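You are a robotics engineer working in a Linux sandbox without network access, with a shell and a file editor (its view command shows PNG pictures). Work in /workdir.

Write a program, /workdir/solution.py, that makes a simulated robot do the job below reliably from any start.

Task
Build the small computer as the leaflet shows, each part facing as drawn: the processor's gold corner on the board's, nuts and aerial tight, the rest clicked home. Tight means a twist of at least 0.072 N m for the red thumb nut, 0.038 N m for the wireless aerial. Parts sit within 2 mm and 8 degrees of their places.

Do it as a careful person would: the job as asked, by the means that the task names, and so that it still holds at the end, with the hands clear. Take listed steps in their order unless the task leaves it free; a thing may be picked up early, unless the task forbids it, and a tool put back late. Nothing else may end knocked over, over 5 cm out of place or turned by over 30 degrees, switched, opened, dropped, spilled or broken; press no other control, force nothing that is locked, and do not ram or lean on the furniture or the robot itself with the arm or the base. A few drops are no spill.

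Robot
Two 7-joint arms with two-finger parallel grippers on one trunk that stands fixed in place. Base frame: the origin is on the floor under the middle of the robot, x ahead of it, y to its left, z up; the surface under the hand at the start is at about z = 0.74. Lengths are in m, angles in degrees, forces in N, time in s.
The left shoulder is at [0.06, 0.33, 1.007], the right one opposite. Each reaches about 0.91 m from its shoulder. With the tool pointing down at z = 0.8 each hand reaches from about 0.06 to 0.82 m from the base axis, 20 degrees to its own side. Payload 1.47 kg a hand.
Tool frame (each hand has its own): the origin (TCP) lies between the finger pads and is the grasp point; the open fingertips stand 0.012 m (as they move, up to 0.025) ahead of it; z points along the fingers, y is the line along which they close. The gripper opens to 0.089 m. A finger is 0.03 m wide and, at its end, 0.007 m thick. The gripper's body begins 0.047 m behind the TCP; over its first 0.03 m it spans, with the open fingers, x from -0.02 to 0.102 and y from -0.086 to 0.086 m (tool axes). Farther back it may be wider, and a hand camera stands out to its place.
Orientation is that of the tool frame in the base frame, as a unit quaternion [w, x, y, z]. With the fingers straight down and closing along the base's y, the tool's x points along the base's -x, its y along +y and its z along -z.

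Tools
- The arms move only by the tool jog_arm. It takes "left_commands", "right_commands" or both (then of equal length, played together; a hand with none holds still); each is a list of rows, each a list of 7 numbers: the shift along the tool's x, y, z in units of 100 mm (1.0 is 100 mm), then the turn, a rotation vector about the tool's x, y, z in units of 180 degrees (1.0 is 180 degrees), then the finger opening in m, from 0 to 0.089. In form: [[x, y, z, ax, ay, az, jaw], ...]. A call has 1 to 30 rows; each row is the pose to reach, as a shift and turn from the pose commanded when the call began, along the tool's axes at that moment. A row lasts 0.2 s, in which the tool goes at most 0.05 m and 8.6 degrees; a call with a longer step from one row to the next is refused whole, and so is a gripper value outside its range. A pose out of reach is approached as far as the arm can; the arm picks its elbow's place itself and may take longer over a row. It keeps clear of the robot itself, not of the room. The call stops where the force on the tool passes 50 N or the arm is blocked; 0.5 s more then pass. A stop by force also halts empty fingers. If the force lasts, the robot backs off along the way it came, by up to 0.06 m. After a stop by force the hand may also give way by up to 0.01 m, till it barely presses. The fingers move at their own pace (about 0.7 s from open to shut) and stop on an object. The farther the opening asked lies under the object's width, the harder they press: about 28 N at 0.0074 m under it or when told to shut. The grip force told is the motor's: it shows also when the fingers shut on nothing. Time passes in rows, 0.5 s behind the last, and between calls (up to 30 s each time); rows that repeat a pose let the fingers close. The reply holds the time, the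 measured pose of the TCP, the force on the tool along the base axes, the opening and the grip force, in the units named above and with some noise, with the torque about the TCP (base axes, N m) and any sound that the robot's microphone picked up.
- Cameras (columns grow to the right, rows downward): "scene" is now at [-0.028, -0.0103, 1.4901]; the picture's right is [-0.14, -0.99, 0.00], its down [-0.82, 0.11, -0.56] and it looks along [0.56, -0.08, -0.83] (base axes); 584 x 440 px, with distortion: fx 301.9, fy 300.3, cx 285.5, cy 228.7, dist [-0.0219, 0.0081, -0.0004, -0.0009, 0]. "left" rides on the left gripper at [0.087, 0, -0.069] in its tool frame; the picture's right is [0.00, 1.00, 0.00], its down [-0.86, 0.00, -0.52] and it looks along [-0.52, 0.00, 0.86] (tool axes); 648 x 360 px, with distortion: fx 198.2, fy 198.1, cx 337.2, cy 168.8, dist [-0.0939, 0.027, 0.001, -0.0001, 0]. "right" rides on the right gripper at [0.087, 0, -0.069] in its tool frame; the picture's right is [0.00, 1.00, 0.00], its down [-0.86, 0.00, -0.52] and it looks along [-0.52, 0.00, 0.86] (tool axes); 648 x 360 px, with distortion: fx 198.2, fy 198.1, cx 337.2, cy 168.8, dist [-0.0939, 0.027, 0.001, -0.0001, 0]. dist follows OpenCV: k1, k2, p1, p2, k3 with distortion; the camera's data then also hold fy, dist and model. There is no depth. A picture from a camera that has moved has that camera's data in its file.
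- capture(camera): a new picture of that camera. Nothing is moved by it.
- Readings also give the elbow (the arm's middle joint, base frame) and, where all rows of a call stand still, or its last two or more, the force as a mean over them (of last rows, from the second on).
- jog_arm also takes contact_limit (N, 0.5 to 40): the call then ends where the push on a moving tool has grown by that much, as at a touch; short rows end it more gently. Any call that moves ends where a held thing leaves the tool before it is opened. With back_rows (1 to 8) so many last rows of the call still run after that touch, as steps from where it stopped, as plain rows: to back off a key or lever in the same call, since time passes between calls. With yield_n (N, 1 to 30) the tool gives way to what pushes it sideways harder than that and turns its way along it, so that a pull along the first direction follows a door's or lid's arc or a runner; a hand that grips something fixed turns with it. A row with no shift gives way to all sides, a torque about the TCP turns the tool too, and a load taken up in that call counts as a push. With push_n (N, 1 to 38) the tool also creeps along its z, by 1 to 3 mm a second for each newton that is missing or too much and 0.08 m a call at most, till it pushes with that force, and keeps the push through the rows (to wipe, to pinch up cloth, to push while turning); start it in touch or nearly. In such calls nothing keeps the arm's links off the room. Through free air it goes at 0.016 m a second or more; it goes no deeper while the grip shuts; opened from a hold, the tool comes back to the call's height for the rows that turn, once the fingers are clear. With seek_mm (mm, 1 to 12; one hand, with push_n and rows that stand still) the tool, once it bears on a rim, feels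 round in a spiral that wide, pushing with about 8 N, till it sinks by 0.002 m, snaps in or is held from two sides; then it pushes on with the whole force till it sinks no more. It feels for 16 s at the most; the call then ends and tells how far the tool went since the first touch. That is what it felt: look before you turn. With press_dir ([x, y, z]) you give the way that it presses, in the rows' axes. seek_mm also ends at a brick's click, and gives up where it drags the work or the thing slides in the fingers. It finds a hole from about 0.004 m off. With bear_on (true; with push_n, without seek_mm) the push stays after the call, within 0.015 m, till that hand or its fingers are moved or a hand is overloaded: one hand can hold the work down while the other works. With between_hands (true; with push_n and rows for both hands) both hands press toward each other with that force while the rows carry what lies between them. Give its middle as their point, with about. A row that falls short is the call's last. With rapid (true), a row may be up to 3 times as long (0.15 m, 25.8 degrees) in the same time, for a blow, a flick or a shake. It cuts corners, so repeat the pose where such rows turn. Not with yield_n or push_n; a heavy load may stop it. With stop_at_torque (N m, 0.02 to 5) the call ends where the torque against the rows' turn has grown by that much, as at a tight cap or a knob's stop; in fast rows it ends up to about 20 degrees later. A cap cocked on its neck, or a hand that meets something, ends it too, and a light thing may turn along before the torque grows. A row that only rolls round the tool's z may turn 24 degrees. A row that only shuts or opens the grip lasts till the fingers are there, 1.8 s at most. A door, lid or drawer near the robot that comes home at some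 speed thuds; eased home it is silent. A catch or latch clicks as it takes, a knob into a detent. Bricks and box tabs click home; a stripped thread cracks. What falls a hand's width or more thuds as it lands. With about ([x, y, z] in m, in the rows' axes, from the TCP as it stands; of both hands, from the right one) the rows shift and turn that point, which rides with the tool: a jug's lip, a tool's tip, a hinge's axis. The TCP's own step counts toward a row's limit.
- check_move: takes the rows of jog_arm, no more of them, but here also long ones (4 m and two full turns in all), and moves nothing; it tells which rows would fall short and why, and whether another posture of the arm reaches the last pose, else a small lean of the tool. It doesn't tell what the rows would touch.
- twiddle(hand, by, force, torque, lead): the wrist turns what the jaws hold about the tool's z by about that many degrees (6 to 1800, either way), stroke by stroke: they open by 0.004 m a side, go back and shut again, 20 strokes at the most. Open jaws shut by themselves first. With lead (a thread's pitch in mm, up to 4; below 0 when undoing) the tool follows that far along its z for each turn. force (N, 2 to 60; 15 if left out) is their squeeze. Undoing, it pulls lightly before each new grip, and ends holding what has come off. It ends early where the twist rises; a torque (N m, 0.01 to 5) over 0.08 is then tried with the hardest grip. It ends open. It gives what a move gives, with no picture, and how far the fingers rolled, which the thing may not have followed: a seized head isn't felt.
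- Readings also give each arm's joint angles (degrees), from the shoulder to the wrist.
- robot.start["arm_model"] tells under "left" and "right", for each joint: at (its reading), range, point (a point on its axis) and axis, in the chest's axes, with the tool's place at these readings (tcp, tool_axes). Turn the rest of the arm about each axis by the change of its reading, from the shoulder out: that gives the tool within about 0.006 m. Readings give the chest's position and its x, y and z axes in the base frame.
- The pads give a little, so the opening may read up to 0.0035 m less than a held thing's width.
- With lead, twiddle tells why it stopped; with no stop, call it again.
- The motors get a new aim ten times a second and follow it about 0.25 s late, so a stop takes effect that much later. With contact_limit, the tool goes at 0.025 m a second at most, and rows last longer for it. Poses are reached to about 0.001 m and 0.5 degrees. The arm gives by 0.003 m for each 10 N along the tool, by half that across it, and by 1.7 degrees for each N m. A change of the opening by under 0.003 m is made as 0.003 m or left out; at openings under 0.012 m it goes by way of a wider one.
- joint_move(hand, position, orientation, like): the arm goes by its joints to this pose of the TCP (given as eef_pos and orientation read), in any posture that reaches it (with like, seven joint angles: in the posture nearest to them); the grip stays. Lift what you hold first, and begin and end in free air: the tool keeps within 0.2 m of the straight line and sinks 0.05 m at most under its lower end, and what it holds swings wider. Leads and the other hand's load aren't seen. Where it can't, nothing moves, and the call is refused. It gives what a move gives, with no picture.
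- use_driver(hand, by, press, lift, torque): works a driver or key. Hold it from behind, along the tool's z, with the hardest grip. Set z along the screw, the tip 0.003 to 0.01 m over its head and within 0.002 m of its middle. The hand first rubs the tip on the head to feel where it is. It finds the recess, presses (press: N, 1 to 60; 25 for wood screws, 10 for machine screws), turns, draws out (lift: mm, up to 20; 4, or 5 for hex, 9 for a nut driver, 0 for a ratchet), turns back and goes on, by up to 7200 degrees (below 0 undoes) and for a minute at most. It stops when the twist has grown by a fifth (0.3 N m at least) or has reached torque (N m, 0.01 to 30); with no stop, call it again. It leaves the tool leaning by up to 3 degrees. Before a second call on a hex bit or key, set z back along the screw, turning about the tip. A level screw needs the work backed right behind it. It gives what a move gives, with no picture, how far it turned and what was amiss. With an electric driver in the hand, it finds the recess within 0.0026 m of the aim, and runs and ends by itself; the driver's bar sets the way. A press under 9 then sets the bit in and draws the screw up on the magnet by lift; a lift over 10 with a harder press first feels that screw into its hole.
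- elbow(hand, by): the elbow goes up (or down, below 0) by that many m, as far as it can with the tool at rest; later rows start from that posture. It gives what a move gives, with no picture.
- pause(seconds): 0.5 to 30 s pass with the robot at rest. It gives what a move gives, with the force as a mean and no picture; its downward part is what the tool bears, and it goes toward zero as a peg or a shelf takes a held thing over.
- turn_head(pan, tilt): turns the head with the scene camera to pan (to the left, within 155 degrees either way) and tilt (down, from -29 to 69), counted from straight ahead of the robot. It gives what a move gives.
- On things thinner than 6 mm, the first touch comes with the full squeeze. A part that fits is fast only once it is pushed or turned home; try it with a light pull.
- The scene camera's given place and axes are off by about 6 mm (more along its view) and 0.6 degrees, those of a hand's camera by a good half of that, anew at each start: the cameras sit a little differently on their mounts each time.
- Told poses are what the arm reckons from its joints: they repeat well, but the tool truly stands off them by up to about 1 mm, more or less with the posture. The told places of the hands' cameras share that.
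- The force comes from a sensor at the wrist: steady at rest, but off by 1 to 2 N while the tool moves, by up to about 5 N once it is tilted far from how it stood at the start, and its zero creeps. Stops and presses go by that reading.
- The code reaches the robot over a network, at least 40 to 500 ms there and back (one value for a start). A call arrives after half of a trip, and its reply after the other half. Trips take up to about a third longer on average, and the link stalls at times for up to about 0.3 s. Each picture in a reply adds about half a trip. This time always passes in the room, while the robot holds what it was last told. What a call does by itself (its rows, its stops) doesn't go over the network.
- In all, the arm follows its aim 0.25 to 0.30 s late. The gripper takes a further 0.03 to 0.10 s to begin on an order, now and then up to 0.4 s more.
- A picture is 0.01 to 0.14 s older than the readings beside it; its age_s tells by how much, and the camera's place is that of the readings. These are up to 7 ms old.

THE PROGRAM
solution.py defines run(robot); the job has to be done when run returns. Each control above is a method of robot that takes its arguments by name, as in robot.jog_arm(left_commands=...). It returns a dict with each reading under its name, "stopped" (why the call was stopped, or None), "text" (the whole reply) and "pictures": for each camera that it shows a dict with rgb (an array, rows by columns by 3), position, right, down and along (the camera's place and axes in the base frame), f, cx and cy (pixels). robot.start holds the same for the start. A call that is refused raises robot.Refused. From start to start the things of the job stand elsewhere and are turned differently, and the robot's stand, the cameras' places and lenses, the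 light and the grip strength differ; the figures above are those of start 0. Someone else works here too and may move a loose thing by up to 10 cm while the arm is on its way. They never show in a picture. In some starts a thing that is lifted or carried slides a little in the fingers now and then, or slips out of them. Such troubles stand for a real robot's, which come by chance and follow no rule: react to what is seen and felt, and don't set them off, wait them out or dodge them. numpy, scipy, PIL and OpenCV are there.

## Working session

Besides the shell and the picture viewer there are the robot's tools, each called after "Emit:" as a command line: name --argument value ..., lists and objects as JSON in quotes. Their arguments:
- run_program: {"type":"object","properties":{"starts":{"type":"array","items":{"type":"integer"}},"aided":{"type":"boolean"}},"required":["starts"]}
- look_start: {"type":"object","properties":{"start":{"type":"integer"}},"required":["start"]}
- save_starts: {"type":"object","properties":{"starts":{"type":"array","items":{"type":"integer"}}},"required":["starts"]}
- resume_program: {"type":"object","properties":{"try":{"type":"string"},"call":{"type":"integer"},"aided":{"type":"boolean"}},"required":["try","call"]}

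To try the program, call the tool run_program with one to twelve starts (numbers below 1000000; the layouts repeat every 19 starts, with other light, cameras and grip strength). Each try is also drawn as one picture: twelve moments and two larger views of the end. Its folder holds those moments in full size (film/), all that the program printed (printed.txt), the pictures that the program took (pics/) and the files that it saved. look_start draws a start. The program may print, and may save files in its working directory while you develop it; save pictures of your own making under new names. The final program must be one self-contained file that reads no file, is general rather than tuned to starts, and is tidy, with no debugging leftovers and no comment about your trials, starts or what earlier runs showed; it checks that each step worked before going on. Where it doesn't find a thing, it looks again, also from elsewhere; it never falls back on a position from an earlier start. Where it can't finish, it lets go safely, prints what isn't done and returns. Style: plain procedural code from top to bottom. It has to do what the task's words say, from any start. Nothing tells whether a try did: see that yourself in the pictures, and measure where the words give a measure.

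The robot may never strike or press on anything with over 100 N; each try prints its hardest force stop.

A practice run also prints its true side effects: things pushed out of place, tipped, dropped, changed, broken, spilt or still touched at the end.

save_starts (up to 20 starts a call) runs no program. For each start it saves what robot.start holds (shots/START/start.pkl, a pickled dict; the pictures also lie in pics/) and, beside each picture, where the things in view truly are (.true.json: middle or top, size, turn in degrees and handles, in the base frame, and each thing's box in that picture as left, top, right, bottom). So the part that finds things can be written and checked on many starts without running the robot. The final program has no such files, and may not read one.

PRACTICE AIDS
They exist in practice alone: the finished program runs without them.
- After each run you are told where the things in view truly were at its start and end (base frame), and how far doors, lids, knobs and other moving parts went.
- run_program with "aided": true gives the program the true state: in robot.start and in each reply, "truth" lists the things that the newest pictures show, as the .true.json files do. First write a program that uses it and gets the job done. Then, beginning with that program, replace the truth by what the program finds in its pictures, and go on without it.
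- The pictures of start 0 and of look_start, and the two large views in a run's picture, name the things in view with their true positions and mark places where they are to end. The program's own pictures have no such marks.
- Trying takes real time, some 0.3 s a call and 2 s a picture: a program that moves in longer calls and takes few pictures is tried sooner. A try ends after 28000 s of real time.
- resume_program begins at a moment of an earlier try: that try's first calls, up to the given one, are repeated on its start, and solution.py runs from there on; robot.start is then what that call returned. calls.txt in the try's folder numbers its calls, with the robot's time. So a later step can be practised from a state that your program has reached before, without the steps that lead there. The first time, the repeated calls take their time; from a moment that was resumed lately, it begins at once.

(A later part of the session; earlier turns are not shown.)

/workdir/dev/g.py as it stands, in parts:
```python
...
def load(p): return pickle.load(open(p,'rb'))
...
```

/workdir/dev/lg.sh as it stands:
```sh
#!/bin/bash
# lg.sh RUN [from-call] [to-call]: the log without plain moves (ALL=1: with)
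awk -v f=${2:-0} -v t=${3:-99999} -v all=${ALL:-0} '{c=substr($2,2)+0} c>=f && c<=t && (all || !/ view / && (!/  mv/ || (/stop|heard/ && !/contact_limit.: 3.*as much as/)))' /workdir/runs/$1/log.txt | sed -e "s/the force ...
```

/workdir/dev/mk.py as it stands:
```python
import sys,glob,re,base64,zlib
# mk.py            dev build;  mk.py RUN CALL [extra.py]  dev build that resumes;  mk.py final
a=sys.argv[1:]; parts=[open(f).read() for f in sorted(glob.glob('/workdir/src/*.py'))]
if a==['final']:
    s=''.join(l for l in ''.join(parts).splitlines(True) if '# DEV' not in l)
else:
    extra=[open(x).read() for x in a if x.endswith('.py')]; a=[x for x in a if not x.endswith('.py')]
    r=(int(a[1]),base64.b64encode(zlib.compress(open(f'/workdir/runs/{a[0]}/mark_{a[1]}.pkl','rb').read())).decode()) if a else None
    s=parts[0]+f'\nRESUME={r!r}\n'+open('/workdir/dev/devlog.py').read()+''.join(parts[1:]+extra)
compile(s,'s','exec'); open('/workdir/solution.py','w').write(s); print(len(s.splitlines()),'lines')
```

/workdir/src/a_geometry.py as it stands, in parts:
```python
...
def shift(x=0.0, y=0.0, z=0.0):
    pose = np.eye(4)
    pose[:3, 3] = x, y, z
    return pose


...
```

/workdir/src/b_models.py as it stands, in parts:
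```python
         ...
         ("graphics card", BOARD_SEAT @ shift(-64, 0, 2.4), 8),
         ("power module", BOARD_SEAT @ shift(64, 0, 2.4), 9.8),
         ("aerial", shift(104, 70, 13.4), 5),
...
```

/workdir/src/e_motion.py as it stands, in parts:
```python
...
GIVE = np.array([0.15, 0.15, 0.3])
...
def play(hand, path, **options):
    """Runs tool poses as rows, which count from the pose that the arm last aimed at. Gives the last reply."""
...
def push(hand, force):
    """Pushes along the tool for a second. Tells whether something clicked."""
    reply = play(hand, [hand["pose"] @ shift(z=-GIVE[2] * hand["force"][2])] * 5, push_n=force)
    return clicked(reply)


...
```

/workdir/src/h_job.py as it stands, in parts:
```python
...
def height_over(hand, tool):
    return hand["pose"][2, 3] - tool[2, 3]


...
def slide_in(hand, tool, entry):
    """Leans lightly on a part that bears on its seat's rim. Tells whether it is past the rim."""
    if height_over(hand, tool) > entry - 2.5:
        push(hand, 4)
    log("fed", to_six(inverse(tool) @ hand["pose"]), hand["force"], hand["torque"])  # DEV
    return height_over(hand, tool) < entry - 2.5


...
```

View /workdir/pics/leaf1.png

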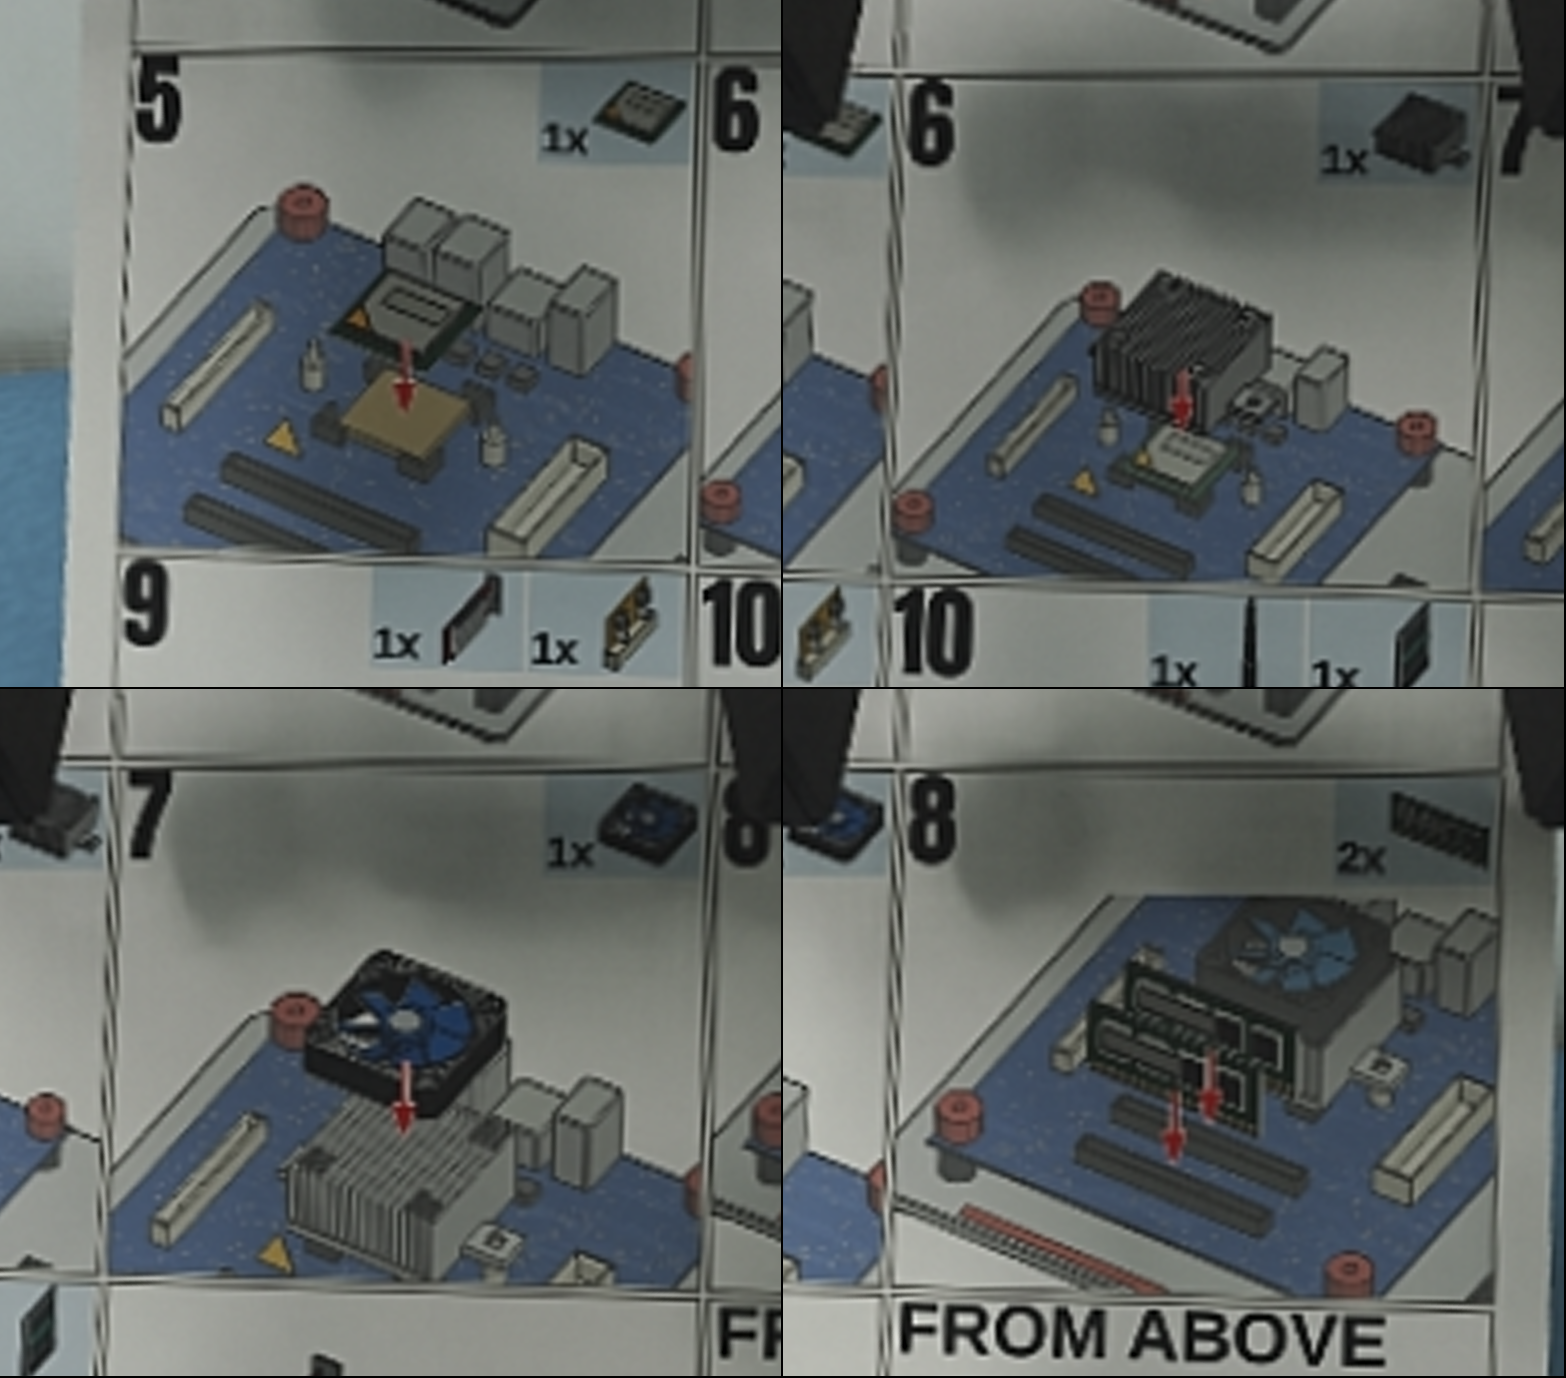

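```bash
cd /workdir; ALL=1 W=260 dev/lg.sh 020_start3 273 292
```

```text
c273 view 15 right
c273 load power module [0. -0.0 0.1 0.0 -0.2 -0.0] e0.4 c0.7 8.4
c273 group frame [-0.4 -0.6 -0.3 -0.1 0.2 -0.2] e0.71
c274 mv r [397.6 -58.9 823.4] err [-0.2 -0.1 0.0 0.0 -0.1 -0.0] F [0.3 0.2 -0.1] w 8.4 
c275 mv r [397.6 -58.9 810.1] err [0.2 -0.0 -8.9 0.0 -0.1 -0.0] F [0.4 0.4 -0.2] w 8.4 {contact_limit: 3} {stopped: in row 6 (right hand): contact}
c276 mv r [397.9 -58.9 819.] err [-0.1 -0.2 0.4 -0.1 0.1 -0.] F [-0.7 1.3 -3.9] w 8.4 {push_n: 4} 
c276 fed [0.1 -0.2 -7.4 -0.0 0.0 -0.0] [-0.7 1.3 -3.9] [-0.0 -0.0 -0.0]
c277 mv r [399.2 -58.9 823.4] err [-0.4 -0.0 0.5 0.0 0.0 -0.0] F [0.1 0.1 0.2] w 8.4 
c278 mv r [399.2 -58.9 810.1] err [-0.9 -0.2 -10.0 0.2 -0.2 -0.0] F [-2. 0.2 0.5] w 8.4 {contact_limit: 3} {stopped: in row 5 (right hand): contact}
c279 mv r [398.3 -58.7 820.4] err [0.0 0.0 1.4 -0.1 0.1 0.] F [-1.9 1.2 -3.6] w 8.4 {push_n: 4} 
c279 fed [0.6 -0.2 -7.7 0.0 -0.1 -0.0] [-1.9 1.2 -3.6] [-0.0 -0.1 -0.0]
c280 mv r [396. -58.9 823.5] err [-0.1 0.5 1.1 0.2 -0.1 -0.0] F [0.5 0.4 0.4] w 8.4 
c281 mv r [396. -58.9 810.2] err [0.0 0.4 -11.7 0.2 -0.1 -0.0] F [0.6 0.3 -0.4] w 8.4 {contact_limit: 3} {stopped: in row 3 (right hand): contact}
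c282 mv r [396.1 -59.4 821.8] err [0.3 -0.2 -0.0 -0.1 -0. 0.] F [-0.1 0.7 -3.1] w 8.4 {push_n: 4} 
c282 fed [-1.2 0.2 -10.6 0.0 -0.1 -0.0] [-0.1 0.7 -3.1] [-0. -0.2 -0.0]
c283 mv r [397.6 -60.5 823.4] err [-0.1 -0.2 1.6 0.0 -0.1 -0.0] F [0.7 0.2 -0.4] w 8.4 
c284 mv r [397.6 -60.5 810.1] err [-0.2 -0.3 -11.6 0.0 -0.1 -0.0] F [0.7 0.1 -0.4] w 8.4 {contact_limit: 3} {stopped: in row 3 (right hand): contact}
c285 mv r [397.4 -60.2 821.7] err [0.2 -0.4 -0.0 -0. 0. -0.] F [-0.1 0.7 -3.2] w 8.4 {push_n: 4} 
c285 fed [-0.0 0.8 -10.5 0.0 -0.1 -0.0] [-0.1 0.7 -3.2] [-0.0 -0.1 -0.0]
c286 mv r [397.6 -57.3 823.5] err [0.6 -0.3 0.6 0.0 0.0 -0.0] F [0.3 0.4 0.2] w 8.4 
c287 mv r [397.6 -57.3 810.2] err [0.0 -0.6 -11.6 0.0 -0.1 -0.0] F [0.2 0.2 -0.1] w 8.4 {contact_limit: 3} {stopped: in row 3 (right hand): contact}
c288 mv r [397.7 -56.7 821.8] err [-0.1 -0.5 -0.0 -0. 0. -0.] F [0.9 0.7 -2.5] w 8.4 {push_n: 4} 
c288 fed [-0.0 -2.7 -10.6 0.0 -0.1 -0.0] [0.9 0.7 -2.5] [0.0 -0.0 -0.0]
c289 mv r [400.8 -58.9 823.4] err [-0.1 0.1 1.6 0.0 0.0 0.0] F [0.3 0.3 -0.2] w 8.4 
c290 mv r [400.8 -58.9 810.1] err [-0.2 0.0 -11.6 0.0 0.0 -0.0] F [0.3 0.4 -0.4] w 8.4 {contact_limit: 3} {stopped: in row 3 (right hand): contact}
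c291 mv r [400.6 -59. 821.7] err [0.3 -0.8 0.2 -0.1 0.4 0.1] F [-0.8 1.6 -5.5] w 8.4 {push_n: 4} 
c291 fed [3.2 -0.7 -10.2 -0.0 0.4 0.0] [-0.8 1.6 -5.5] [-0.0 0.0 0.0]
c292 mv r [394.4 -58.9 823.5] err [-0.5 -0.3 0.1 -0.0 0.1 -0.0] F [0.2 0.2 0.4] w 8.4 
```

```bash
cd /workdir && grep -A22 '^c278 ' runs/020_start3/texts.txt | cut -c1-300 | head -60; grep -h -A12 'check_move' runs/*/texts.txt | head -30; grep -rh "fall short" runs/*/printed.txt | head -3 | cut -c1-600
```

```text
c278 jog_arm time: 536.1
left_eef_pos: [0.2994, 0.5001, 1.059]
left_orientation: [0.0, 0.966, -0.258, -0.001]
left_force: [-0.3, 0.1, 0.1]
left_wrist_torque: [-0.01, -0.04, -0.02]
left_width: 0.0212
left_grasp_force: 0.0
left_joint angles: [-40.0, -36.5, 3.4, 134.0, 1.9, 82.5, -67.5]
left_elbow: [-0.039, 0.2429, 1.2741]
right_eef_pos: [0.3983, -0.0587, 0.8202]
right_orientation: [-0.004, 1.0, 0.0, -0.004]
right_force: [-2.0, -0.2, -0.5]
right_wrist_torque: [0.06, 0.13, 0.02]
right_width: 0.0084
right_grasp_force: 28.0
right_joint angles: [145.5, -25.2, -106.4, 133.6, -34.7, 44.5, 63.8]
right_elbow: [0.202, -0.3671, 1.2661]
right joints allow a turn about the tool's z of: [130.0, -260.0]
chest position: [-0.0001, -0.0001, 1.007]
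chest axes: [[1.0, 0.0, 0.0001], [0.0, 1.0, 0.0], [-0.0001, 0.0, 1.0]]
head pan, tilt: [-6.8, 61.6]
stopped in row 5 (right hand): the force on the tool changed by as much as was asked; the commanded pose now lies on the row's line, as far along as the tool got
c279 jog_arm time: 537.8
{'stopped': None, 'text': 'right hand would fall short: row 2 (row 2: the arm is stretched; short by 0.061 m and 8.0 degrees; no clear posture reaches the last pose from here; it does with the tool turned by [-6.0, -29.0, 0.0] degrees about the base axes)', 'right hand would fall short': 'row 2 (row 2: the arm is stretched; short by 0.061 m and 8.0 degrees; no clear posture reaches the last pose from here; it does with the tool turned by [-6.0, -29.0, 0.0] degrees about the base axes)', 'truth': [{'name': 'open computer frame', 'centre': [0.397, -0.014, 0.757], 'size': [0.25, 0.2, 0.035], 'yaw
```

```bash
cd /workdir && ALL=1 W=260 dev/lg.sh 020_start3 236 263; python3 -c "
import pickle
d=pickle.load(open('runs/020_start3/snap_009_graphics_card.pkl','rb'))
import numpy as np
np.set_printoptions(suppress=True,precision=2)
print(d['poses']['graphics card'])
print([t for t in d['truth'] if 'graph' in t['name']])
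"
```

```text
c236 view 8 right
c236 group frame [-0.2 0.1 0.5 -0.4 0.2 0.0] e0.90
c236 seated memory 2 [-0.0 -0.2 0.0 -1.0 0.0 0.] e0.5 c0.56
c236 MARK step 14 graphics card
c236 plan graphics card right cost 6.2 65.7 [-178.7 1.1 0.0] [21.1 -3. 36.6]
c237 mv r [239.5 -91.2 859.9] err [-0.0 0.2 0.5 0.0 -0.1 0.1] F [0.3 0.3 0.2] w 76.0 
c238 mv r [239.5 -91.2 801.] err [0.3 -0.1 0.4 0.0 -0.1 0.0] F [0.2 0.1 0.1] w 76.0 {contact_limit: 8} 
c239 view 9 right
c239 fit graphics card [-0.5 -0.4 -2.7 -2.2 -0.5 -0.7] e0.7 c0.69
c239 plan graphics card right cost 5.8 65.7 [-179.4 -1.1 -0.0] [21.1 -3. 36.7]
c240 mv r [239.1 -90.4 763.4] err [0.0 0.3 -0.0 0.1 0.1 -0.2] F [0.4 0.0 0.] w 75.6 {contact_limit: 5} 
c241 mv r [239.1 -90.5 763.4] err [0.3 -0.2 -0.2 -0.0 0.0 -0.1] F [-1.2 2.2 -13.4] w 66.0 
c241 closed graphics card 66.0 65.7 [-0.0 -0.3 0.0 -0.1 -0.1 0.2] [-1.2 2.2 -13.4]
c242 mv r [239.1 -90.6 789.6] err [0.4 -0.2 -3.7 0.1 0.0 -0.1] F [0.3 0.1 0.9] w 66.0 
c243 mv r [308.5 165.3 867.7] err [-1.6 -0.3 1.3 0.0 -0.1 0.1] F [0.2 0.9 1.2] w 66.0 
c244 mv r [308.5 165.3 866.5] err [0.8 0.7 0.9 0.0 -0.1 0.1] F [-0.2 1.1 1.2] w 66.0 {contact_limit: 8} 
c245 view 10 right
c245 load graphics card [0.1 0.0 -0.3 -0.0 0.7 -0.0] e0.5 c0.8 66.0
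c246 mv l [312.5 233.6 912.7] err [0.0 0.4 -0.1 0. -0.2 -0.2] F [1.8 -1.0 0.2] w 28.0 
c247 view 11 left
c247 meeting [0.2 0.2 1.3 0.1 -0.0 -0.4] 0.5882061437809072
c248 mv l [312.3 196.1 875.2] err [-0.4 -0.1 -0.0 -0.1 -0.0 -0.2] F [1.9 -1.1 0.1] w 28.0 {contact_limit: 5} 
c249 mv l [312.1 196.1 875.2] err [-0.2 -0.2 -0.1 -0.0 0.0 -0.1] F [1.5 -1.2 0.0] w 12.8 
c249 closed graphics card 12.8 12.8 [0.4 0.1 0.0 0.1 0.0 0.2] [1.5 -1.2 0.0]
c250 mv r [308.5 165.3 866.5] err [0.8 0.8 0.9 0.1 -0.1 0.2] F [0.7 0.9 0.4] w 74.4 
c251 mv r [308.5 115.6 915.7] err [0.8 0.4 0.4 0.1 -0.1 0.2] F [0.7 0.8 0.3] w 74.4 
c252 mv r [300. -500. 1060.] err [0.5 -0.8 -0.2 0.1 -0.0 0.0] F [0.2 0.2 -0.1] w 74.4 
c253 mv l [396.6 63.8 855.6] err [0.0 -0.1 -0.1 0.1 0.3 0.0] F [-0.3 -0. -0.2] w 12.8 
c254 view 12 left
c254 load graphics card [0.4 0.0 1.5 0.0 -0.7 0.0] e0.6 c0.4 12.8
c254 group frame [0.0 1.2 0.6 -0.0 0.1 0.2] e0.79
c255 mv l [397.1 63.9 844.] err [0.3 0.3 0.0 0.0 -0.0 0.2] F [-0. -0.1 -0.3] w 12.8 
c256 mv l [397.1 63.9 832.5] err [0.5 0.2 -5.1 0.0 -0.0 0.2] F [-0.3 -0. -0.3] w 12.8 {contact_limit: 3} {stopped: in row 7 (left hand): contact}
c256 fed [0.5 0.2 -4.1 0.0 -0.0 0.2] [-0.3 -0. -0.3] [0.0 0.0 0.0]
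c257 mv l [397.6 63.6 837.6] err [1. 0.3 0.1 0. 0. -0.] F [-1.8 -0.6 -9.9] w 12.8 {push_n: 12} 
c258 mv l [398.6 63.3 834.5] err [1. 1. -2.4 0.2 -0.3 0.] F [-7.8 -3.2 -24.8] w 12.8 {push_n: 24} 
c259 mv l [399.5 62.4 829.5] err [-0.5 -0.6 -5.9 -0. 0.1 -0.1] F [-11.9 -9.3 -36.5] w 12.8 {push_n: 38} {heard: snap}
c259 home True [1.9 0.8 -1.8 0.3 -0.2 0.0] [-11.9 -9.3 -36.5]
c260 mv l [399. 63. 835.4] err [-0.3 -0.2 -0.1 -0.2 0.1 0.] F [0.2 -2.1 -9.1] w 12.8 
c261 mv l [398.7 63.2 835.5] err [-1.1 -0.1 -0.1 -0. -0. -0.1] F [1.9 -0.5 -2.9] w 12.8 
c262 mv l [398.7 63.2 835.5] err [-2.2 -0.3 0.8 -0. -0. -0.1] F [-0.2 -0. 0.] w 21.2 
c263 mv l [396.7 63. 880.5] err [-0.2 -0.1 0.6 -0. -0. -0.1] F [-0.3 -0.2 -0.1] w 21.2 
[[  0.02   0.02   1.   202.58]
 [ -0.02  -1.     0.02 -93.99]
 [  1.    -0.02  -0.02 746.1 ]
 [  0.     0.     0.     1.  ]]
[{'name': 'red graphics card', 'centre': [0.238, -0.098, 0.747], 'size': [0.018, 0.107, 0.07], 'yaw': 91.0, 'tilt': 90, 'foot_top_z': [0.737, 0.758]}]
```

```bash
cd /workdir && python3 - <<'E'
import re
def sub(f,a,b):
    s=open(f).read(); assert a in s,(f,a); open(f,'w').write(s.replace(a,b))
sub('src/b_models.py','shift(64, 0, 2.4), 9.8)','shift(64, 0, 2.4), 10.6)')
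sub('src/e_motion.py','''    reply = play(hand, [hand["pose"] @ shift(z=-GIVE[2] * hand["force"][2])] * 5, push_n=force)''','''    reply = play(hand, [hand["aim"] @ shift(*(GIVE * hand["force"])[:2])] * 5, push_n=force)''')
sub('src/h_job.py','''    if height_over(hand, tool) > entry - 2.5:
        push(hand, 4)
''','''    if height_over(hand, tool) > entry - 2.5:
        push(hand, 4)
    if entry - 2.5 < height_over(hand, tool) < entry - 1.2:
        push(hand, 9)
''')
E
cat > dev/ed.py <<'E'
def sub(f,a,b):
    f='/workdir/src/'+f if '/' not in f else f
    s=open(f).read(); assert s.count(a)==1,(f,s.count(a),a); open(f,'w').write(s.replace(a,b))
E
python3 dev/mk.py
```

```text
1369 lines
```

Emit:
run_program --starts '[0,1,2,4,5,6,7,8]' --aided true

```text
start 0: the program ran to its end; ended at 1436 s after 415 calls; force stops 0; side effects: none; picture: runs/021_start0/film.png
truly, at the start (base frame, m): open computer frame middle [0.423, -0.074, 0.757], turned -99.0 degrees; blue mainboard middle [0.532, 0.18, 0.781], turned -90.0 degrees; new processor middle [0.372, -0.255, 0.756], turned -90.0 degrees; black spacer middle [0.381, 0.104, 0.747], turned 161.0 degrees; black spacer middle [0.479, 0.293, 0.747], turned -15.0 degrees; black spacer middle [0.366, 0.357, 0.747], turned 0.0 degrees; red thumb nut middle [0.348, 0.253, 0.746], turned -136.0 degrees; red thumb nut middle [0.522, 0.294, 0.746], turned -5.0 degrees; red thumb nut middle [0.601, 0.029, 0.746], turned -34.0 degrees; red thumb nut middle [0.42, 0.339, 0.746], turned -136.0 degrees; short memory module middle [0.463, -0.285, 0.761], turned -90.0 degrees; short memory module middle [0.509, -0.285, 0.761], turned -90.0 degrees; finned heat sink middle [0.391, -0.359,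 0.757], turned -157.0 degrees; small cooling fan middle [0.373, -0.505, 0.747], turned -104.0 degrees; yellow power module middle [0.575, -0.265, 0.764], turned -90.0 degrees; red graphics card middle [0.655, -0.145, 0.747], turned 87.0 degrees
truly, at the end (base frame, m): open computer frame middle [0.423, -0.076, 0.757], turned -99.0 degrees; blue mainboard middle [0.426, -0.057, 0.782], turned -99.0 degrees; red thumb nut middle [0.338, -0.12, 0.774], turned -66.0 degrees; red thumb nut middle [0.515, 0.007, 0.774], turned 21.0 degrees; red thumb nut middle [0.363, 0.032, 0.774], turned 26.0 degrees; red thumb nut middle [0.49, -0.145, 0.774], turned -111.0 degrees; short memory module middle [0.386, -0.05, 0.785], turned -99.0 degrees; short memory module middle [0.363, -0.046, 0.785], turned -99.0 degrees; finned heat sink middle [0.44, -0.059, 0.794], turned -99.0 degrees; small cooling fan middle [0.44, -0.059, 0.814], turned -99.0 degrees; yellow power module middle [0.416, -0.12, 0.79], turned -99.0 degrees; red graphics card middle [0.439, 0.001, 0.805], turned -99.0 degrees; slim system drive middle [0.367, -0.17, 0.805], turned -99.0 degrees; wireless aerial middle [0.475, -0.19, 0.816], turned 22.0 degrees

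start 1: the program ran to its end; ended at 458 s after 147 calls; force stops 0; side effects: none; picture: runs/021_start1/film.png
truly, at the start (base frame, m): open computer frame middle [0.422, 0.055, 0.757], turned -8.0 degrees; blue mainboard middle [0.432, 0.33, 0.781], turned -90.0 degrees; new processor middle [0.272, -0.105, 0.756], turned -90.0 degrees; black spacer middle [0.482, 0.201, 0.747], turned 69.0 degrees; black spacer middle [0.266, 0.198, 0.747], turned 71.0 degrees; black spacer middle [0.31, 0.472, 0.747], turned -108.0 degrees; black spacer middle [0.309, 0.237, 0.747], turned -13.0 degrees; red thumb nut middle [0.229, 0.134, 0.746], turned -45.0 degrees; red thumb nut middle [0.202, 0.013, 0.746], turned -127.0 degrees; red thumb nut middle [0.243, 0.326, 0.746], turned -36.0 degrees; red thumb nut middle [0.211, 0.4, 0.746], turned 8.0 degrees; short memory module middle [0.363, -0.135, 0.761], turned -90.0 degrees; short memory module middle [0.409, -0.135, 0.761], turned -90.0 degrees; finned heat sink middle [0.45, -0.404, 0.757], turned 113.0 degrees; small cooling fan middle [0.28, -0.387, 0.747], turned -3.0 degrees; yellow power module middle [0.475, -0.115, 0.764], turned -90.0 degrees
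truly, at the end (base frame, m): open computer frame middle [0.421, 0.059, 0.757], turned -9.0 degrees; blue mainboard middle [0.402, 0.062, 0.782], turned -9.0 degrees; new processor middle [0.272, -0.105, 0.756], turned -90.0 degrees; black spacer middle [0.313, -0.002, 0.759], turned -38.0 degrees; black spacer middle [0.338, 0.15, 0.759], turned 119.0 degrees; red thumb nut middle [0.229, 0.134, 0.746], turned -45.0 degrees; red thumb nut middle [0.202, 0.013, 0.746], turned -127.0 degrees; red thumb nut middle [0.313, -0.002, 0.774], turned 96.0 degrees; red thumb nut middle [0.211, 0.4, 0.746], turned 8.0 degrees; short memory module middle [0.363, -0.135, 0.761], turned -90.0 degrees; short memory module middle [0.409, -0.135, 0.761], turned -90.0 degrees; finned heat sink middle [0.45, -0.404, 0.757], turned 113.0 degrees; small cooling fan middle [0.28, -0.387, 0.747], turned -3.0 degrees; yellow power module middle [0.475, -0.115, 0.764], turned -90.0 degrees; red graphics card middle [0.302, -0.261, 0.749], turned 170.0 degrees; slim system drive middle [0.407, -0.298, 0.794], turned -90.0 degrees
Not done: nut 2

start 2: the program ran to its end; ended at 1404 s after 414 calls; force stops 0; side effects: none; picture: runs/021_start2/film.png
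truly, at the start (base frame, m): open computer frame middle [0.454, -0.025, 0.757], turned -95.0 degrees; blue mainboard middle [0.532, 0.23, 0.781], turned -90.0 degrees; new processor middle [0.372, -0.205, 0.756], turned -90.0 degrees; black spacer middle [0.592, -0.117, 0.747], turned 119.0 degrees; black spacer middle [0.416, 0.424, 0.747], turned -86.0 degrees; black spacer middle [0.382, 0.254, 0.747], turned -164.0 degrees; black spacer middle [0.408, 0.299, 0.747], turned 125.0 degrees; red thumb nut middle [0.526, 0.41, 0.746], turned 167.0 degrees; red thumb nut middle [0.337, 0.382, 0.746], turned -95.0 degrees; red thumb nut middle [0.413, 0.153, 0.746], turned 153.0 degrees; red thumb nut middle [0.376, 0.143, 0.746], turned -146.0 degrees; short memory module middle [0.463, -0.235, 0.761], turned -90.0 degrees; short memory module middle [0.509, -0.235, 0.761], turned -90.0 degrees; finned heat sink middle [0.377, -0.388, 0.757], turned 12.0 degrees; small cooling fan middle [0.476, -0.536, 0.747], turned -90.0 degrees; yellow power module middle [0.575, -0.215, 0.764], turned -90.0 degrees
truly, at the end (base frame, m): open computer frame middle [0.458, -0.022, 0.757], turned -97.0 degrees; blue mainboard middle [0.461, -0.002, 0.782], turned -97.0 degrees; red thumb nut middle [0.374, -0.069, 0.774], turned -169.0 degrees; red thumb nut middle [0.393, 0.084, 0.774], turned -68.0 degrees; red thumb nut middle [0.546, 0.065, 0.774], turned -118.0 degrees; red thumb nut middle [0.527, -0.088, 0.774], turned -95.0 degrees; short memory module middle [0.421, 0.003, 0.785], turned -97.0 degrees; short memory module middle [0.397, 0.006, 0.785], turned -97.0 degrees; finned heat sink middle [0.475, -0.004, 0.794], turned 83.0 degrees; small cooling fan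 middle [0.475, -0.004, 0.814], turned -97.0 degrees; yellow power module middle [0.453, -0.066, 0.79], turned -97.0 degrees; red graphics card middle [0.471, 0.056, 0.805], turned -97.0 degrees; slim system drive middle [0.405, -0.118, 0.805], turned -97.0 degrees; wireless aerial middle [0.514, -0.133, 0.816], turned -88.0 degrees; leaflet middle [0.822, -0.056, 0.873], turned -93.0 degrees

start 4: the program ran to its end; ended at 443 s after 211 calls; force stops 0; side effects: none; picture: runs/021_start4/film.png
truly, at the start (base frame, m): open computer frame middle [0.452, 0.004, 0.757], turned -6.0 degrees; blue mainboard middle [0.532, 0.28, 0.781], turned -90.0 degrees; new processor middle [0.372, -0.155, 0.756], turned -90.0 degrees; black spacer middle [0.476, 0.393, 0.747], turned -25.0 degrees; black spacer middle [0.362, 0.483, 0.747], turned 170.0 degrees; black spacer middle [0.643, 0.228, 0.747], turned 40.0 degrees; black spacer middle [0.428, 0.419, 0.747], turned -136.0 degrees; red thumb nut middle [0.343, 0.151, 0.746], turned 23.0 degrees; red thumb nut middle [0.591, 0.15, 0.746], turned 10.0 degrees; red thumb nut middle [0.38, 0.167, 0.746], turned -81.0 degrees; red thumb nut middle [0.396, 0.263, 0.746], turned -70.0 degrees; short memory module middle [0.463, -0.185, 0.761], turned -90.0 degrees; short memory module middle [0.509, -0.185, 0.761], turned -90.0 degrees; finned heat sink middle [0.498, -0.457, 0.757], turned -156.0 degrees; small cooling fan middle [0.384, -0.429, 0.747], turned -83.0 degrees; yellow power module middle [0.575, -0.165, 0.764], turned -90.0 degrees
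truly, at the end (base frame, m): open computer frame middle [0.452, 0.004, 0.757], turned -6.0 degrees; blue mainboard middle [0.532, 0.28, 0.781], turned -90.0 degrees; new processor middle [0.372, -0.155, 0.756], turned -90.0 degrees; black spacer middle [0.454, 0.364, 0.747], turned -136.0 degrees; red thumb nut middle [0.396, 0.263, 0.746], turned -70.0 degrees; short memory module middle [0.463, -0.185, 0.761], turned -90.0 degrees; short memory module middle [0.509, -0.185, 0.761], turned -90.0 degrees; finned heat sink middle [0.498, -0.457, 0.757], turned -156.0 degrees; small cooling fan middle [0.384, -0.429, 0.747], turned -83.0 degrees; yellow power module middle [0.575, -0.165, 0.764], turned -90.0 degrees; red graphics card middle [0.358, -0.249, 0.747], turned 172.0 degrees; slim system drive middle [0.507, -0.348, 0.794], turned -90.0 degrees; wireless aerial middle [0.587, -0.22, 0.796], turned -90.0 degrees; leaflet middle [0.779, 0.087, 0.873], turned -91.0 degrees
Not done: spacer 3

start 5: the program ran to its end; ended at 229 s after 121 calls; force stops 0; side effects: wj pc spacer0 is still touched; picture: runs/021_start5/film.png
truly, at the start (base frame, m): open computer frame middle [0.375, 0.066, 0.757], turned -180.0 degrees; blue mainboard middle [0.482, 0.28, 0.781], turned -90.0 degrees; new processor middle [0.322, -0.155, 0.756], turned -90.0 degrees; black spacer middle [0.334, 0.305, 0.747], turned 115.0 degrees; black spacer middle [0.332, 0.251, 0.747], turned 82.0 degrees; black spacer middle [0.544, 0.051, 0.747], turned -32.0 degrees; black spacer middle [0.285, 0.264, 0.747], turned 67.0 degrees; red thumb nut middle [0.307, 0.361, 0.746], turned -73.0 degrees; red thumb nut middle [0.374, 0.288, 0.746], turned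 57.0 degrees; red thumb nut middle [0.417, 0.408, 0.746], turned -106.0 degrees; red thumb nut middle [0.483, 0.393, 0.746], turned 99.0 degrees; short memory module middle [0.413, -0.185, 0.761], turned -90.0 degrees; short memory module middle [0.459, -0.185, 0.761], turned -90.0 degrees; finned heat sink middle [0.326, -0.402, 0.757], turned -141.0 degrees; small cooling fan middle [0.344, -0.264, 0.747], turned -84.0 degrees; yellow power module middle [0.525, -0.165, 0.764], turned -90.0 degrees
truly, at the end (base frame, m): open computer frame middle [0.375, 0.066, 0.757], turned -180.0 degrees; blue mainboard middle [0.482, 0.28, 0.781], turned -90.0 degrees; new processor middle [0.322, -0.155, 0.756], turned -90.0 degrees; black spacer middle [0.32, -0.009, 0.779], turned 175.0 degrees; black spacer middle [0.332, 0.251, 0.747], turned 82.0 degrees; black spacer middle [0.318, 0.143, 0.759], turned 87.0 degrees; black spacer middle [0.472, 0.143, 0.759], turned 87.0 degrees; red thumb nut middle [0.307, 0.361, 0.746], turned -73.0 degrees; red thumb nut middle [0.374, 0.288, 0.746], turned 57.0 degrees; red thumb nut middle [0.417, 0.408, 0.746], turned -106.0 degrees; short memory module middle [0.413, -0.185, 0.761], turned -90.0 degrees; short memory module middle [0.459, -0.185, 0.761], turned -90.0 degrees; finned heat sink middle [0.326, -0.402, 0.757], turned -141.0 degrees; small cooling fan middle [0.344, -0.264, 0.747], turned -84.0 degrees; yellow power module middle [0.525, -0.165, 0.764], turned -90.0 degrees; red graphics card middle [0.531, -0.389, 0.749], turned -108.0 degrees

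start 6: the program ran to its end; ended at 1416 s after 410 calls; force stops 0; side effects: none; picture: runs/021_start6/film.png
truly, at the start (base frame, m): open computer frame middle [0.438, 0.14, 0.757], turned -84.0 degrees; blue mainboard middle [0.482, 0.38, 0.781], turned -90.0 degrees; new processor middle [0.322, -0.055, 0.756], turned -90.0 degrees; black spacer middle [0.357, 0.313, 0.747], turned -129.0 degrees; black spacer middle [0.294, 0.196, 0.747], turned 42.0 degrees; black spacer middle [0.6, 0.331, 0.747], turned 2.0 degrees; black spacer middle [0.259, 0.285, 0.747], turned -65.0 degrees; red thumb nut middle [0.6, 0.192, 0.746], turned -35.0 degrees; red thumb nut middle [0.642, 0.408, 0.746], turned 19.0 degrees; red thumb nut middle [0.289, 0.481, 0.746], turned -79.0 degrees; red thumb nut middle [0.299, 0.358, 0.746], turned -33.0 degrees; short memory module middle [0.413, -0.085, 0.761], turned -90.0 degrees; short memory module middle [0.459, -0.085, 0.761], turned -90.0 degrees; finned heat sink middle [0.292, -0.353, 0.757], turned 87.0 degrees; small cooling fan middle [0.382, -0.317, 0.747], turned 14.0 degrees; yellow power module middle [0.525, -0.065, 0.764], turned -90.0 degrees
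truly, at the end (base frame, m): open computer frame middle [0.431, 0.14, 0.757], turned -85.0 degrees; blue mainboard middle [0.428, 0.16, 0.782], turned -85.0 degrees; red thumb nut middle [0.345, 0.23, 0.774], turned 79.0 degrees; red thumb nut middle [0.512, 0.091, 0.774], turned 77.0 degrees; red thumb nut middle [0.498, 0.244, 0.774], turned -56.0 degrees; red thumb nut middle [0.359, 0.077, 0.774], turned 16.0 degrees; short memory module middle [0.388, 0.156, 0.785], turned -85.0 degrees; short memory module middle [0.364, 0.154, 0.785], turned -85.0 degrees; finned heat sink middle [0.442, 0.161, 0.794], turned 95.0 degrees; small cooling fan middle [0.442, 0.161, 0.814], turned -85.0 degrees; yellow power module middle [0.434, 0.096, 0.79], turned -85.0 degrees; red graphics card middle [0.426, 0.219, 0.805], turned -85.0 degrees; slim system drive middle [0.4, 0.035, 0.805], turned -85.0 degrees; wireless aerial middle [0.51, 0.043, 0.816], turned 17.0 degrees; leaflet middle [0.738, 0.035, 0.873], turned -89.0 degrees

start 7: the program ran to its end; ended at 1179 s after 283 calls; force stops 0; side effects: none; picture: runs/021_start7/film.png
truly, at the start (base frame, m): open computer frame middle [0.504, 0.021, 0.757], turned 95.0 degrees; blue mainboard middle [0.482, 0.28, 0.781], turned -90.0 degrees; new processor middle [0.322, -0.155, 0.756], turned -90.0 degrees; black spacer middle [0.341, -0.088, 0.747], turned 39.0 degrees; black spacer middle [0.286, 0.214, 0.747], turned -92.0 degrees; black spacer middle [0.412, 0.408, 0.747], turned 11.0 degrees; black spacer middle [0.283, 0.252, 0.747], turned -31.0 degrees; red thumb nut middle [0.333, 0.001, 0.746], turned 125.0 degrees; red thumb nut middle [0.332, 0.223, 0.746], turned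 173.0 degrees; red thumb nut middle [0.291, 0.356, 0.746], turned -63.0 degrees; red thumb nut middle [0.306, 0.151, 0.746], turned 96.0 degrees; short memory module middle [0.413, -0.185, 0.761], turned -90.0 degrees; short memory module middle [0.459, -0.185, 0.761], turned -90.0 degrees; finned heat sink middle [0.363, -0.338, 0.758], turned -1.0 degrees; small cooling fan middle [0.476, -0.466, 0.747], turned 98.0 degrees; yellow power module middle [0.525, -0.165, 0.764], turned -90.0 degrees
truly, at the end (base frame, m): open computer frame middle [0.501, 0.024, 0.757], turned 96.0 degrees; blue mainboard middle [0.503, 0.004, 0.782], turned 96.0 degrees; new processor middle [0.467, -0.008, 0.777], turned 75.0 degrees; red thumb nut middle [0.571, 0.089, 0.774], turned 24.0 degrees; red thumb nut middle [0.418, 0.073, 0.774], turned 144.0 degrees; red thumb nut middle [0.587, -0.064, 0.774], turned -22.0 degrees; red thumb nut middle [0.434, -0.08, 0.774], turned -179.0 degrees; short memory module middle [0.413, -0.185, 0.761], turned -90.0 degrees; short memory module middle [0.459, -0.185, 0.761], turned -90.0 degrees; finned heat sink middle [0.363, -0.338, 0.758], turned -1.0 degrees; small cooling fan middle [0.476, -0.466, 0.747], turned 98.0 degrees; yellow power module middle [0.525, -0.165, 0.764], turned -90.0 degrees; red graphics card middle [0.653, -0.275, 0.747], turned -121.0 degrees; slim system drive middle [0.457, -0.348, 0.794], turned -90.0 degrees; wireless aerial middle [0.537, -0.22, 0.796], turned -90.0 degrees
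Not done: processor

start 8: the program ran to its end; ended at 1142 s after 256 calls; force stops 0; side effects: wj pc sink is still touched; picture: runs/021_start8/film.png
truly, at the start (base frame, m): open computer frame middle [0.382, 0.125, 0.757], turned -90.0 degrees; blue mainboard middle [0.432, 0.38, 0.781], turned -90.0 degrees; new processor middle [0.272, -0.055, 0.756], turned -90.0 degrees; black spacer middle [0.514, 0.2, 0.747], turned -100.0 degrees; black spacer middle [0.241, 0.171, 0.747], turned 150.0 degrees; black spacer middle [0.255, 0.059, 0.747], turned 66.0 degrees; black spacer middle [0.222, 0.219, 0.747], turned 11.0 degrees; red thumb nut middle [0.562, 0.15, 0.746], turned -8.0 degrees; red thumb nut middle [0.309, 0.301, 0.746], turned -88.0 degrees; red thumb nut middle [0.228, 0.116, 0.746], turned 168.0 degrees; red thumb nut middle [0.301, 0.506, 0.746], turned -95.0 degrees; short memory module middle [0.363, -0.085, 0.761], turned -90.0 degrees; short memory module middle [0.409, -0.085, 0.761], turned -90.0 degrees; finned heat sink middle [0.588, -0.167, 0.757], turned 147.0 degrees; small cooling fan middle [0.477, -0.331, 0.747], turned 103.0 degrees; yellow power module middle [0.475, -0.065, 0.764], turned -90.0 degrees
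truly, at the end (base frame, m): open computer frame middle [0.378, 0.125, 0.757], turned -89.0 degrees; blue mainboard middle [0.377, 0.146, 0.782], turned -89.0 degrees; new processor middle [0.391, 0.146, 0.774], turned -89.0 degrees; red thumb nut middle [0.302, 0.067, 0.774], turned 36.0 degrees; red thumb nut middle [0.299, 0.221, 0.774], turned -25.0 degrees; red thumb nut middle [0.456, 0.07, 0.774], turned -77.0 degrees; red thumb nut middle [0.453, 0.224, 0.774], turned -66.0 degrees; short memory module middle [0.363, -0.085, 0.761], turned -90.0 degrees; short memory module middle [0.409, -0.085, 0.761], turned -90.0 degrees; finned heat sink middle [0.404, 0.13, 0.802], turned -93.0 degrees; small cooling fan middle [0.477, -0.331, 0.747], turned 103.0 degrees; yellow power module middle [0.475, -0.065, 0.764], turned -90.0 degrees; red graphics card middle [0.513, -0.217, 0.752], turned 171.0 degrees; slim system drive middle [0.407, -0.248, 0.794], turned -90.0 degrees; wireless aerial middle [0.487, -0.12, 0.796], turned -90.0 degrees; leaflet middle [0.735, 0.138, 0.873], turned -84.0 degrees
```

```bash
cd /workdir; W=200 dev/lg.sh 021_start1 125; echo; echo ======; W=200 dev/lg.sh 021_start5 76 100
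```

```text
c126 mv l [316.2 -10. 796.5] err [0. 0. -0. 0. -0. 0.] F [0.0 0.6 0.3] w 24.0 twiddle stop {fingers rolled: 1120.0, strokes: 7}
c127 mv l [315.9 -8.8 793.3] err [0. 0. 0. -0. 0. -0.] F [-0.0 0.2 0.3] w 23.7 twiddle stop {fingers rolled: 915.0, strokes: 7}
c128 mv l [314.1 -4.3 792.8] err [-0. 0. 0. -0. 0. -0.] F [-0.3 -0.2 0.1] w 24.0 twiddle stop {stopped: t at the wrist rose to the torque asked for, fingers rolled: 154.0, strokes: 6}
c129 mv l [314.2 -3.7 792.7] err [0. 0. -0. 0. 0. 0.] F [-0.3 -0.1 0.1] w 24.0 twiddle stop {stopped: t at the wrist rose to the torque asked for, fingers rolled: 17.0, strokes: 2}
c129 home True [1.4 -6.5 2.9 0.1 0.3 48.3] [-0.3 -0.1 0.1]
c132 group frame [-1.4 4.1 0.3 0.2 -0.1 -1.7] e0.78
c132 seated nut 1 [-0.1 0.0 -0.0 -0.2 -0.1 0.] e0.8 c0.95
c132 MARK step 6 nut
c132 plan nut 2 left cost 5.8 16 [210. 0. 0.] [0. 0. 27.6]
c135 fit nut 2 [-0.2 0.8 -0.0 -0. -0. 0.] e0.9 c0.96
c135 plan nut 2 left cost 4.8 16 [210. -0. -0.] [0. 0. 27.6]
c137 plan nut 2 left cost 4.8 16 [210. -0. -0.] [0. 0. 27.6]
c140 fit nut 2 [-0.2 -0.0 -0.0 -0. -0. 0.] e0.9 c0.96
c140 plan nut 2 left cost 4.8 16 [210. -0. -0.] [0. 0. 27.6]
c142 plan nut 2 left cost 4.8 16 [210. -0. -0.] [0. 0. 27.6]
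c145 fit nut 2 [0.0 -0.0 -0.0 0. 0. 0.] e0.9 c0.96
c145 plan nut 2 left cost 4.8 16 [210. -0. -0.] [0. 0. 27.6]

======
c79 spot spacer [([291.0, 296.0], 0.95), ([234.0, 188.0], 0.62), ([234.0, 215.0], 0.59), ([234.0, 173.0], 0.58), ([471.0, 170.0], 0.55), ([234.0, 158.0], 0.53), ([234.0, 230.0], 0.47), ([384.0, 287.0]
c79 fit spacer 3 [-0.7 0.2 -0. -0. -0. -0.] e0.6 c0.92
c79 plan spacer 3 left cost 0.6 13 [165. -0. -0.] [0. 0. 27.1]
c82 fit spacer 3 [0.2 0.0 0. 0. -0. -0.] e0.7 c0.98
c82 plan spacer 3 left cost 0.1 13 [165. 0. -0.] [0. 0. 27.1]
c84 closed spacer 3 12.2 13 [-0.5 -0.2 0.3 -0.1 0.1 -0.0] [0.1 -0.1 0.1]
c88 load spacer 3 [-0.0 0.0 0.4 -0. -0.3 -0.] e0.8 c1.0 12.200000000000001
c88 group frame [0.5 -0.1 -0.1 0. -0.0 -0.0] e0.93
c91 fed [-0.1 -0.1 -20.5 0.2 0.4 -0.0] [-0.8 0.7 -3.2] [-0.0 -0.0 0.0]
c94 fed [1.4 -0.6 -20.6 0.1 -0.2 -0.0] [-0.6 0.6 -3.1] [-0.0 -0.0 0.0]
c97 fed [-1.5 0.2 -20.6 0.1 -0.2 -0.0] [-0.6 0.6 -3.2] [-0.0 -0.0 0.0]
c100 fed [0.5 1.4 -20.5 -0.2 -0.1 -0.0] [-0.7 -0.3 -2.8] [-0.1 0.0 0.0]
```

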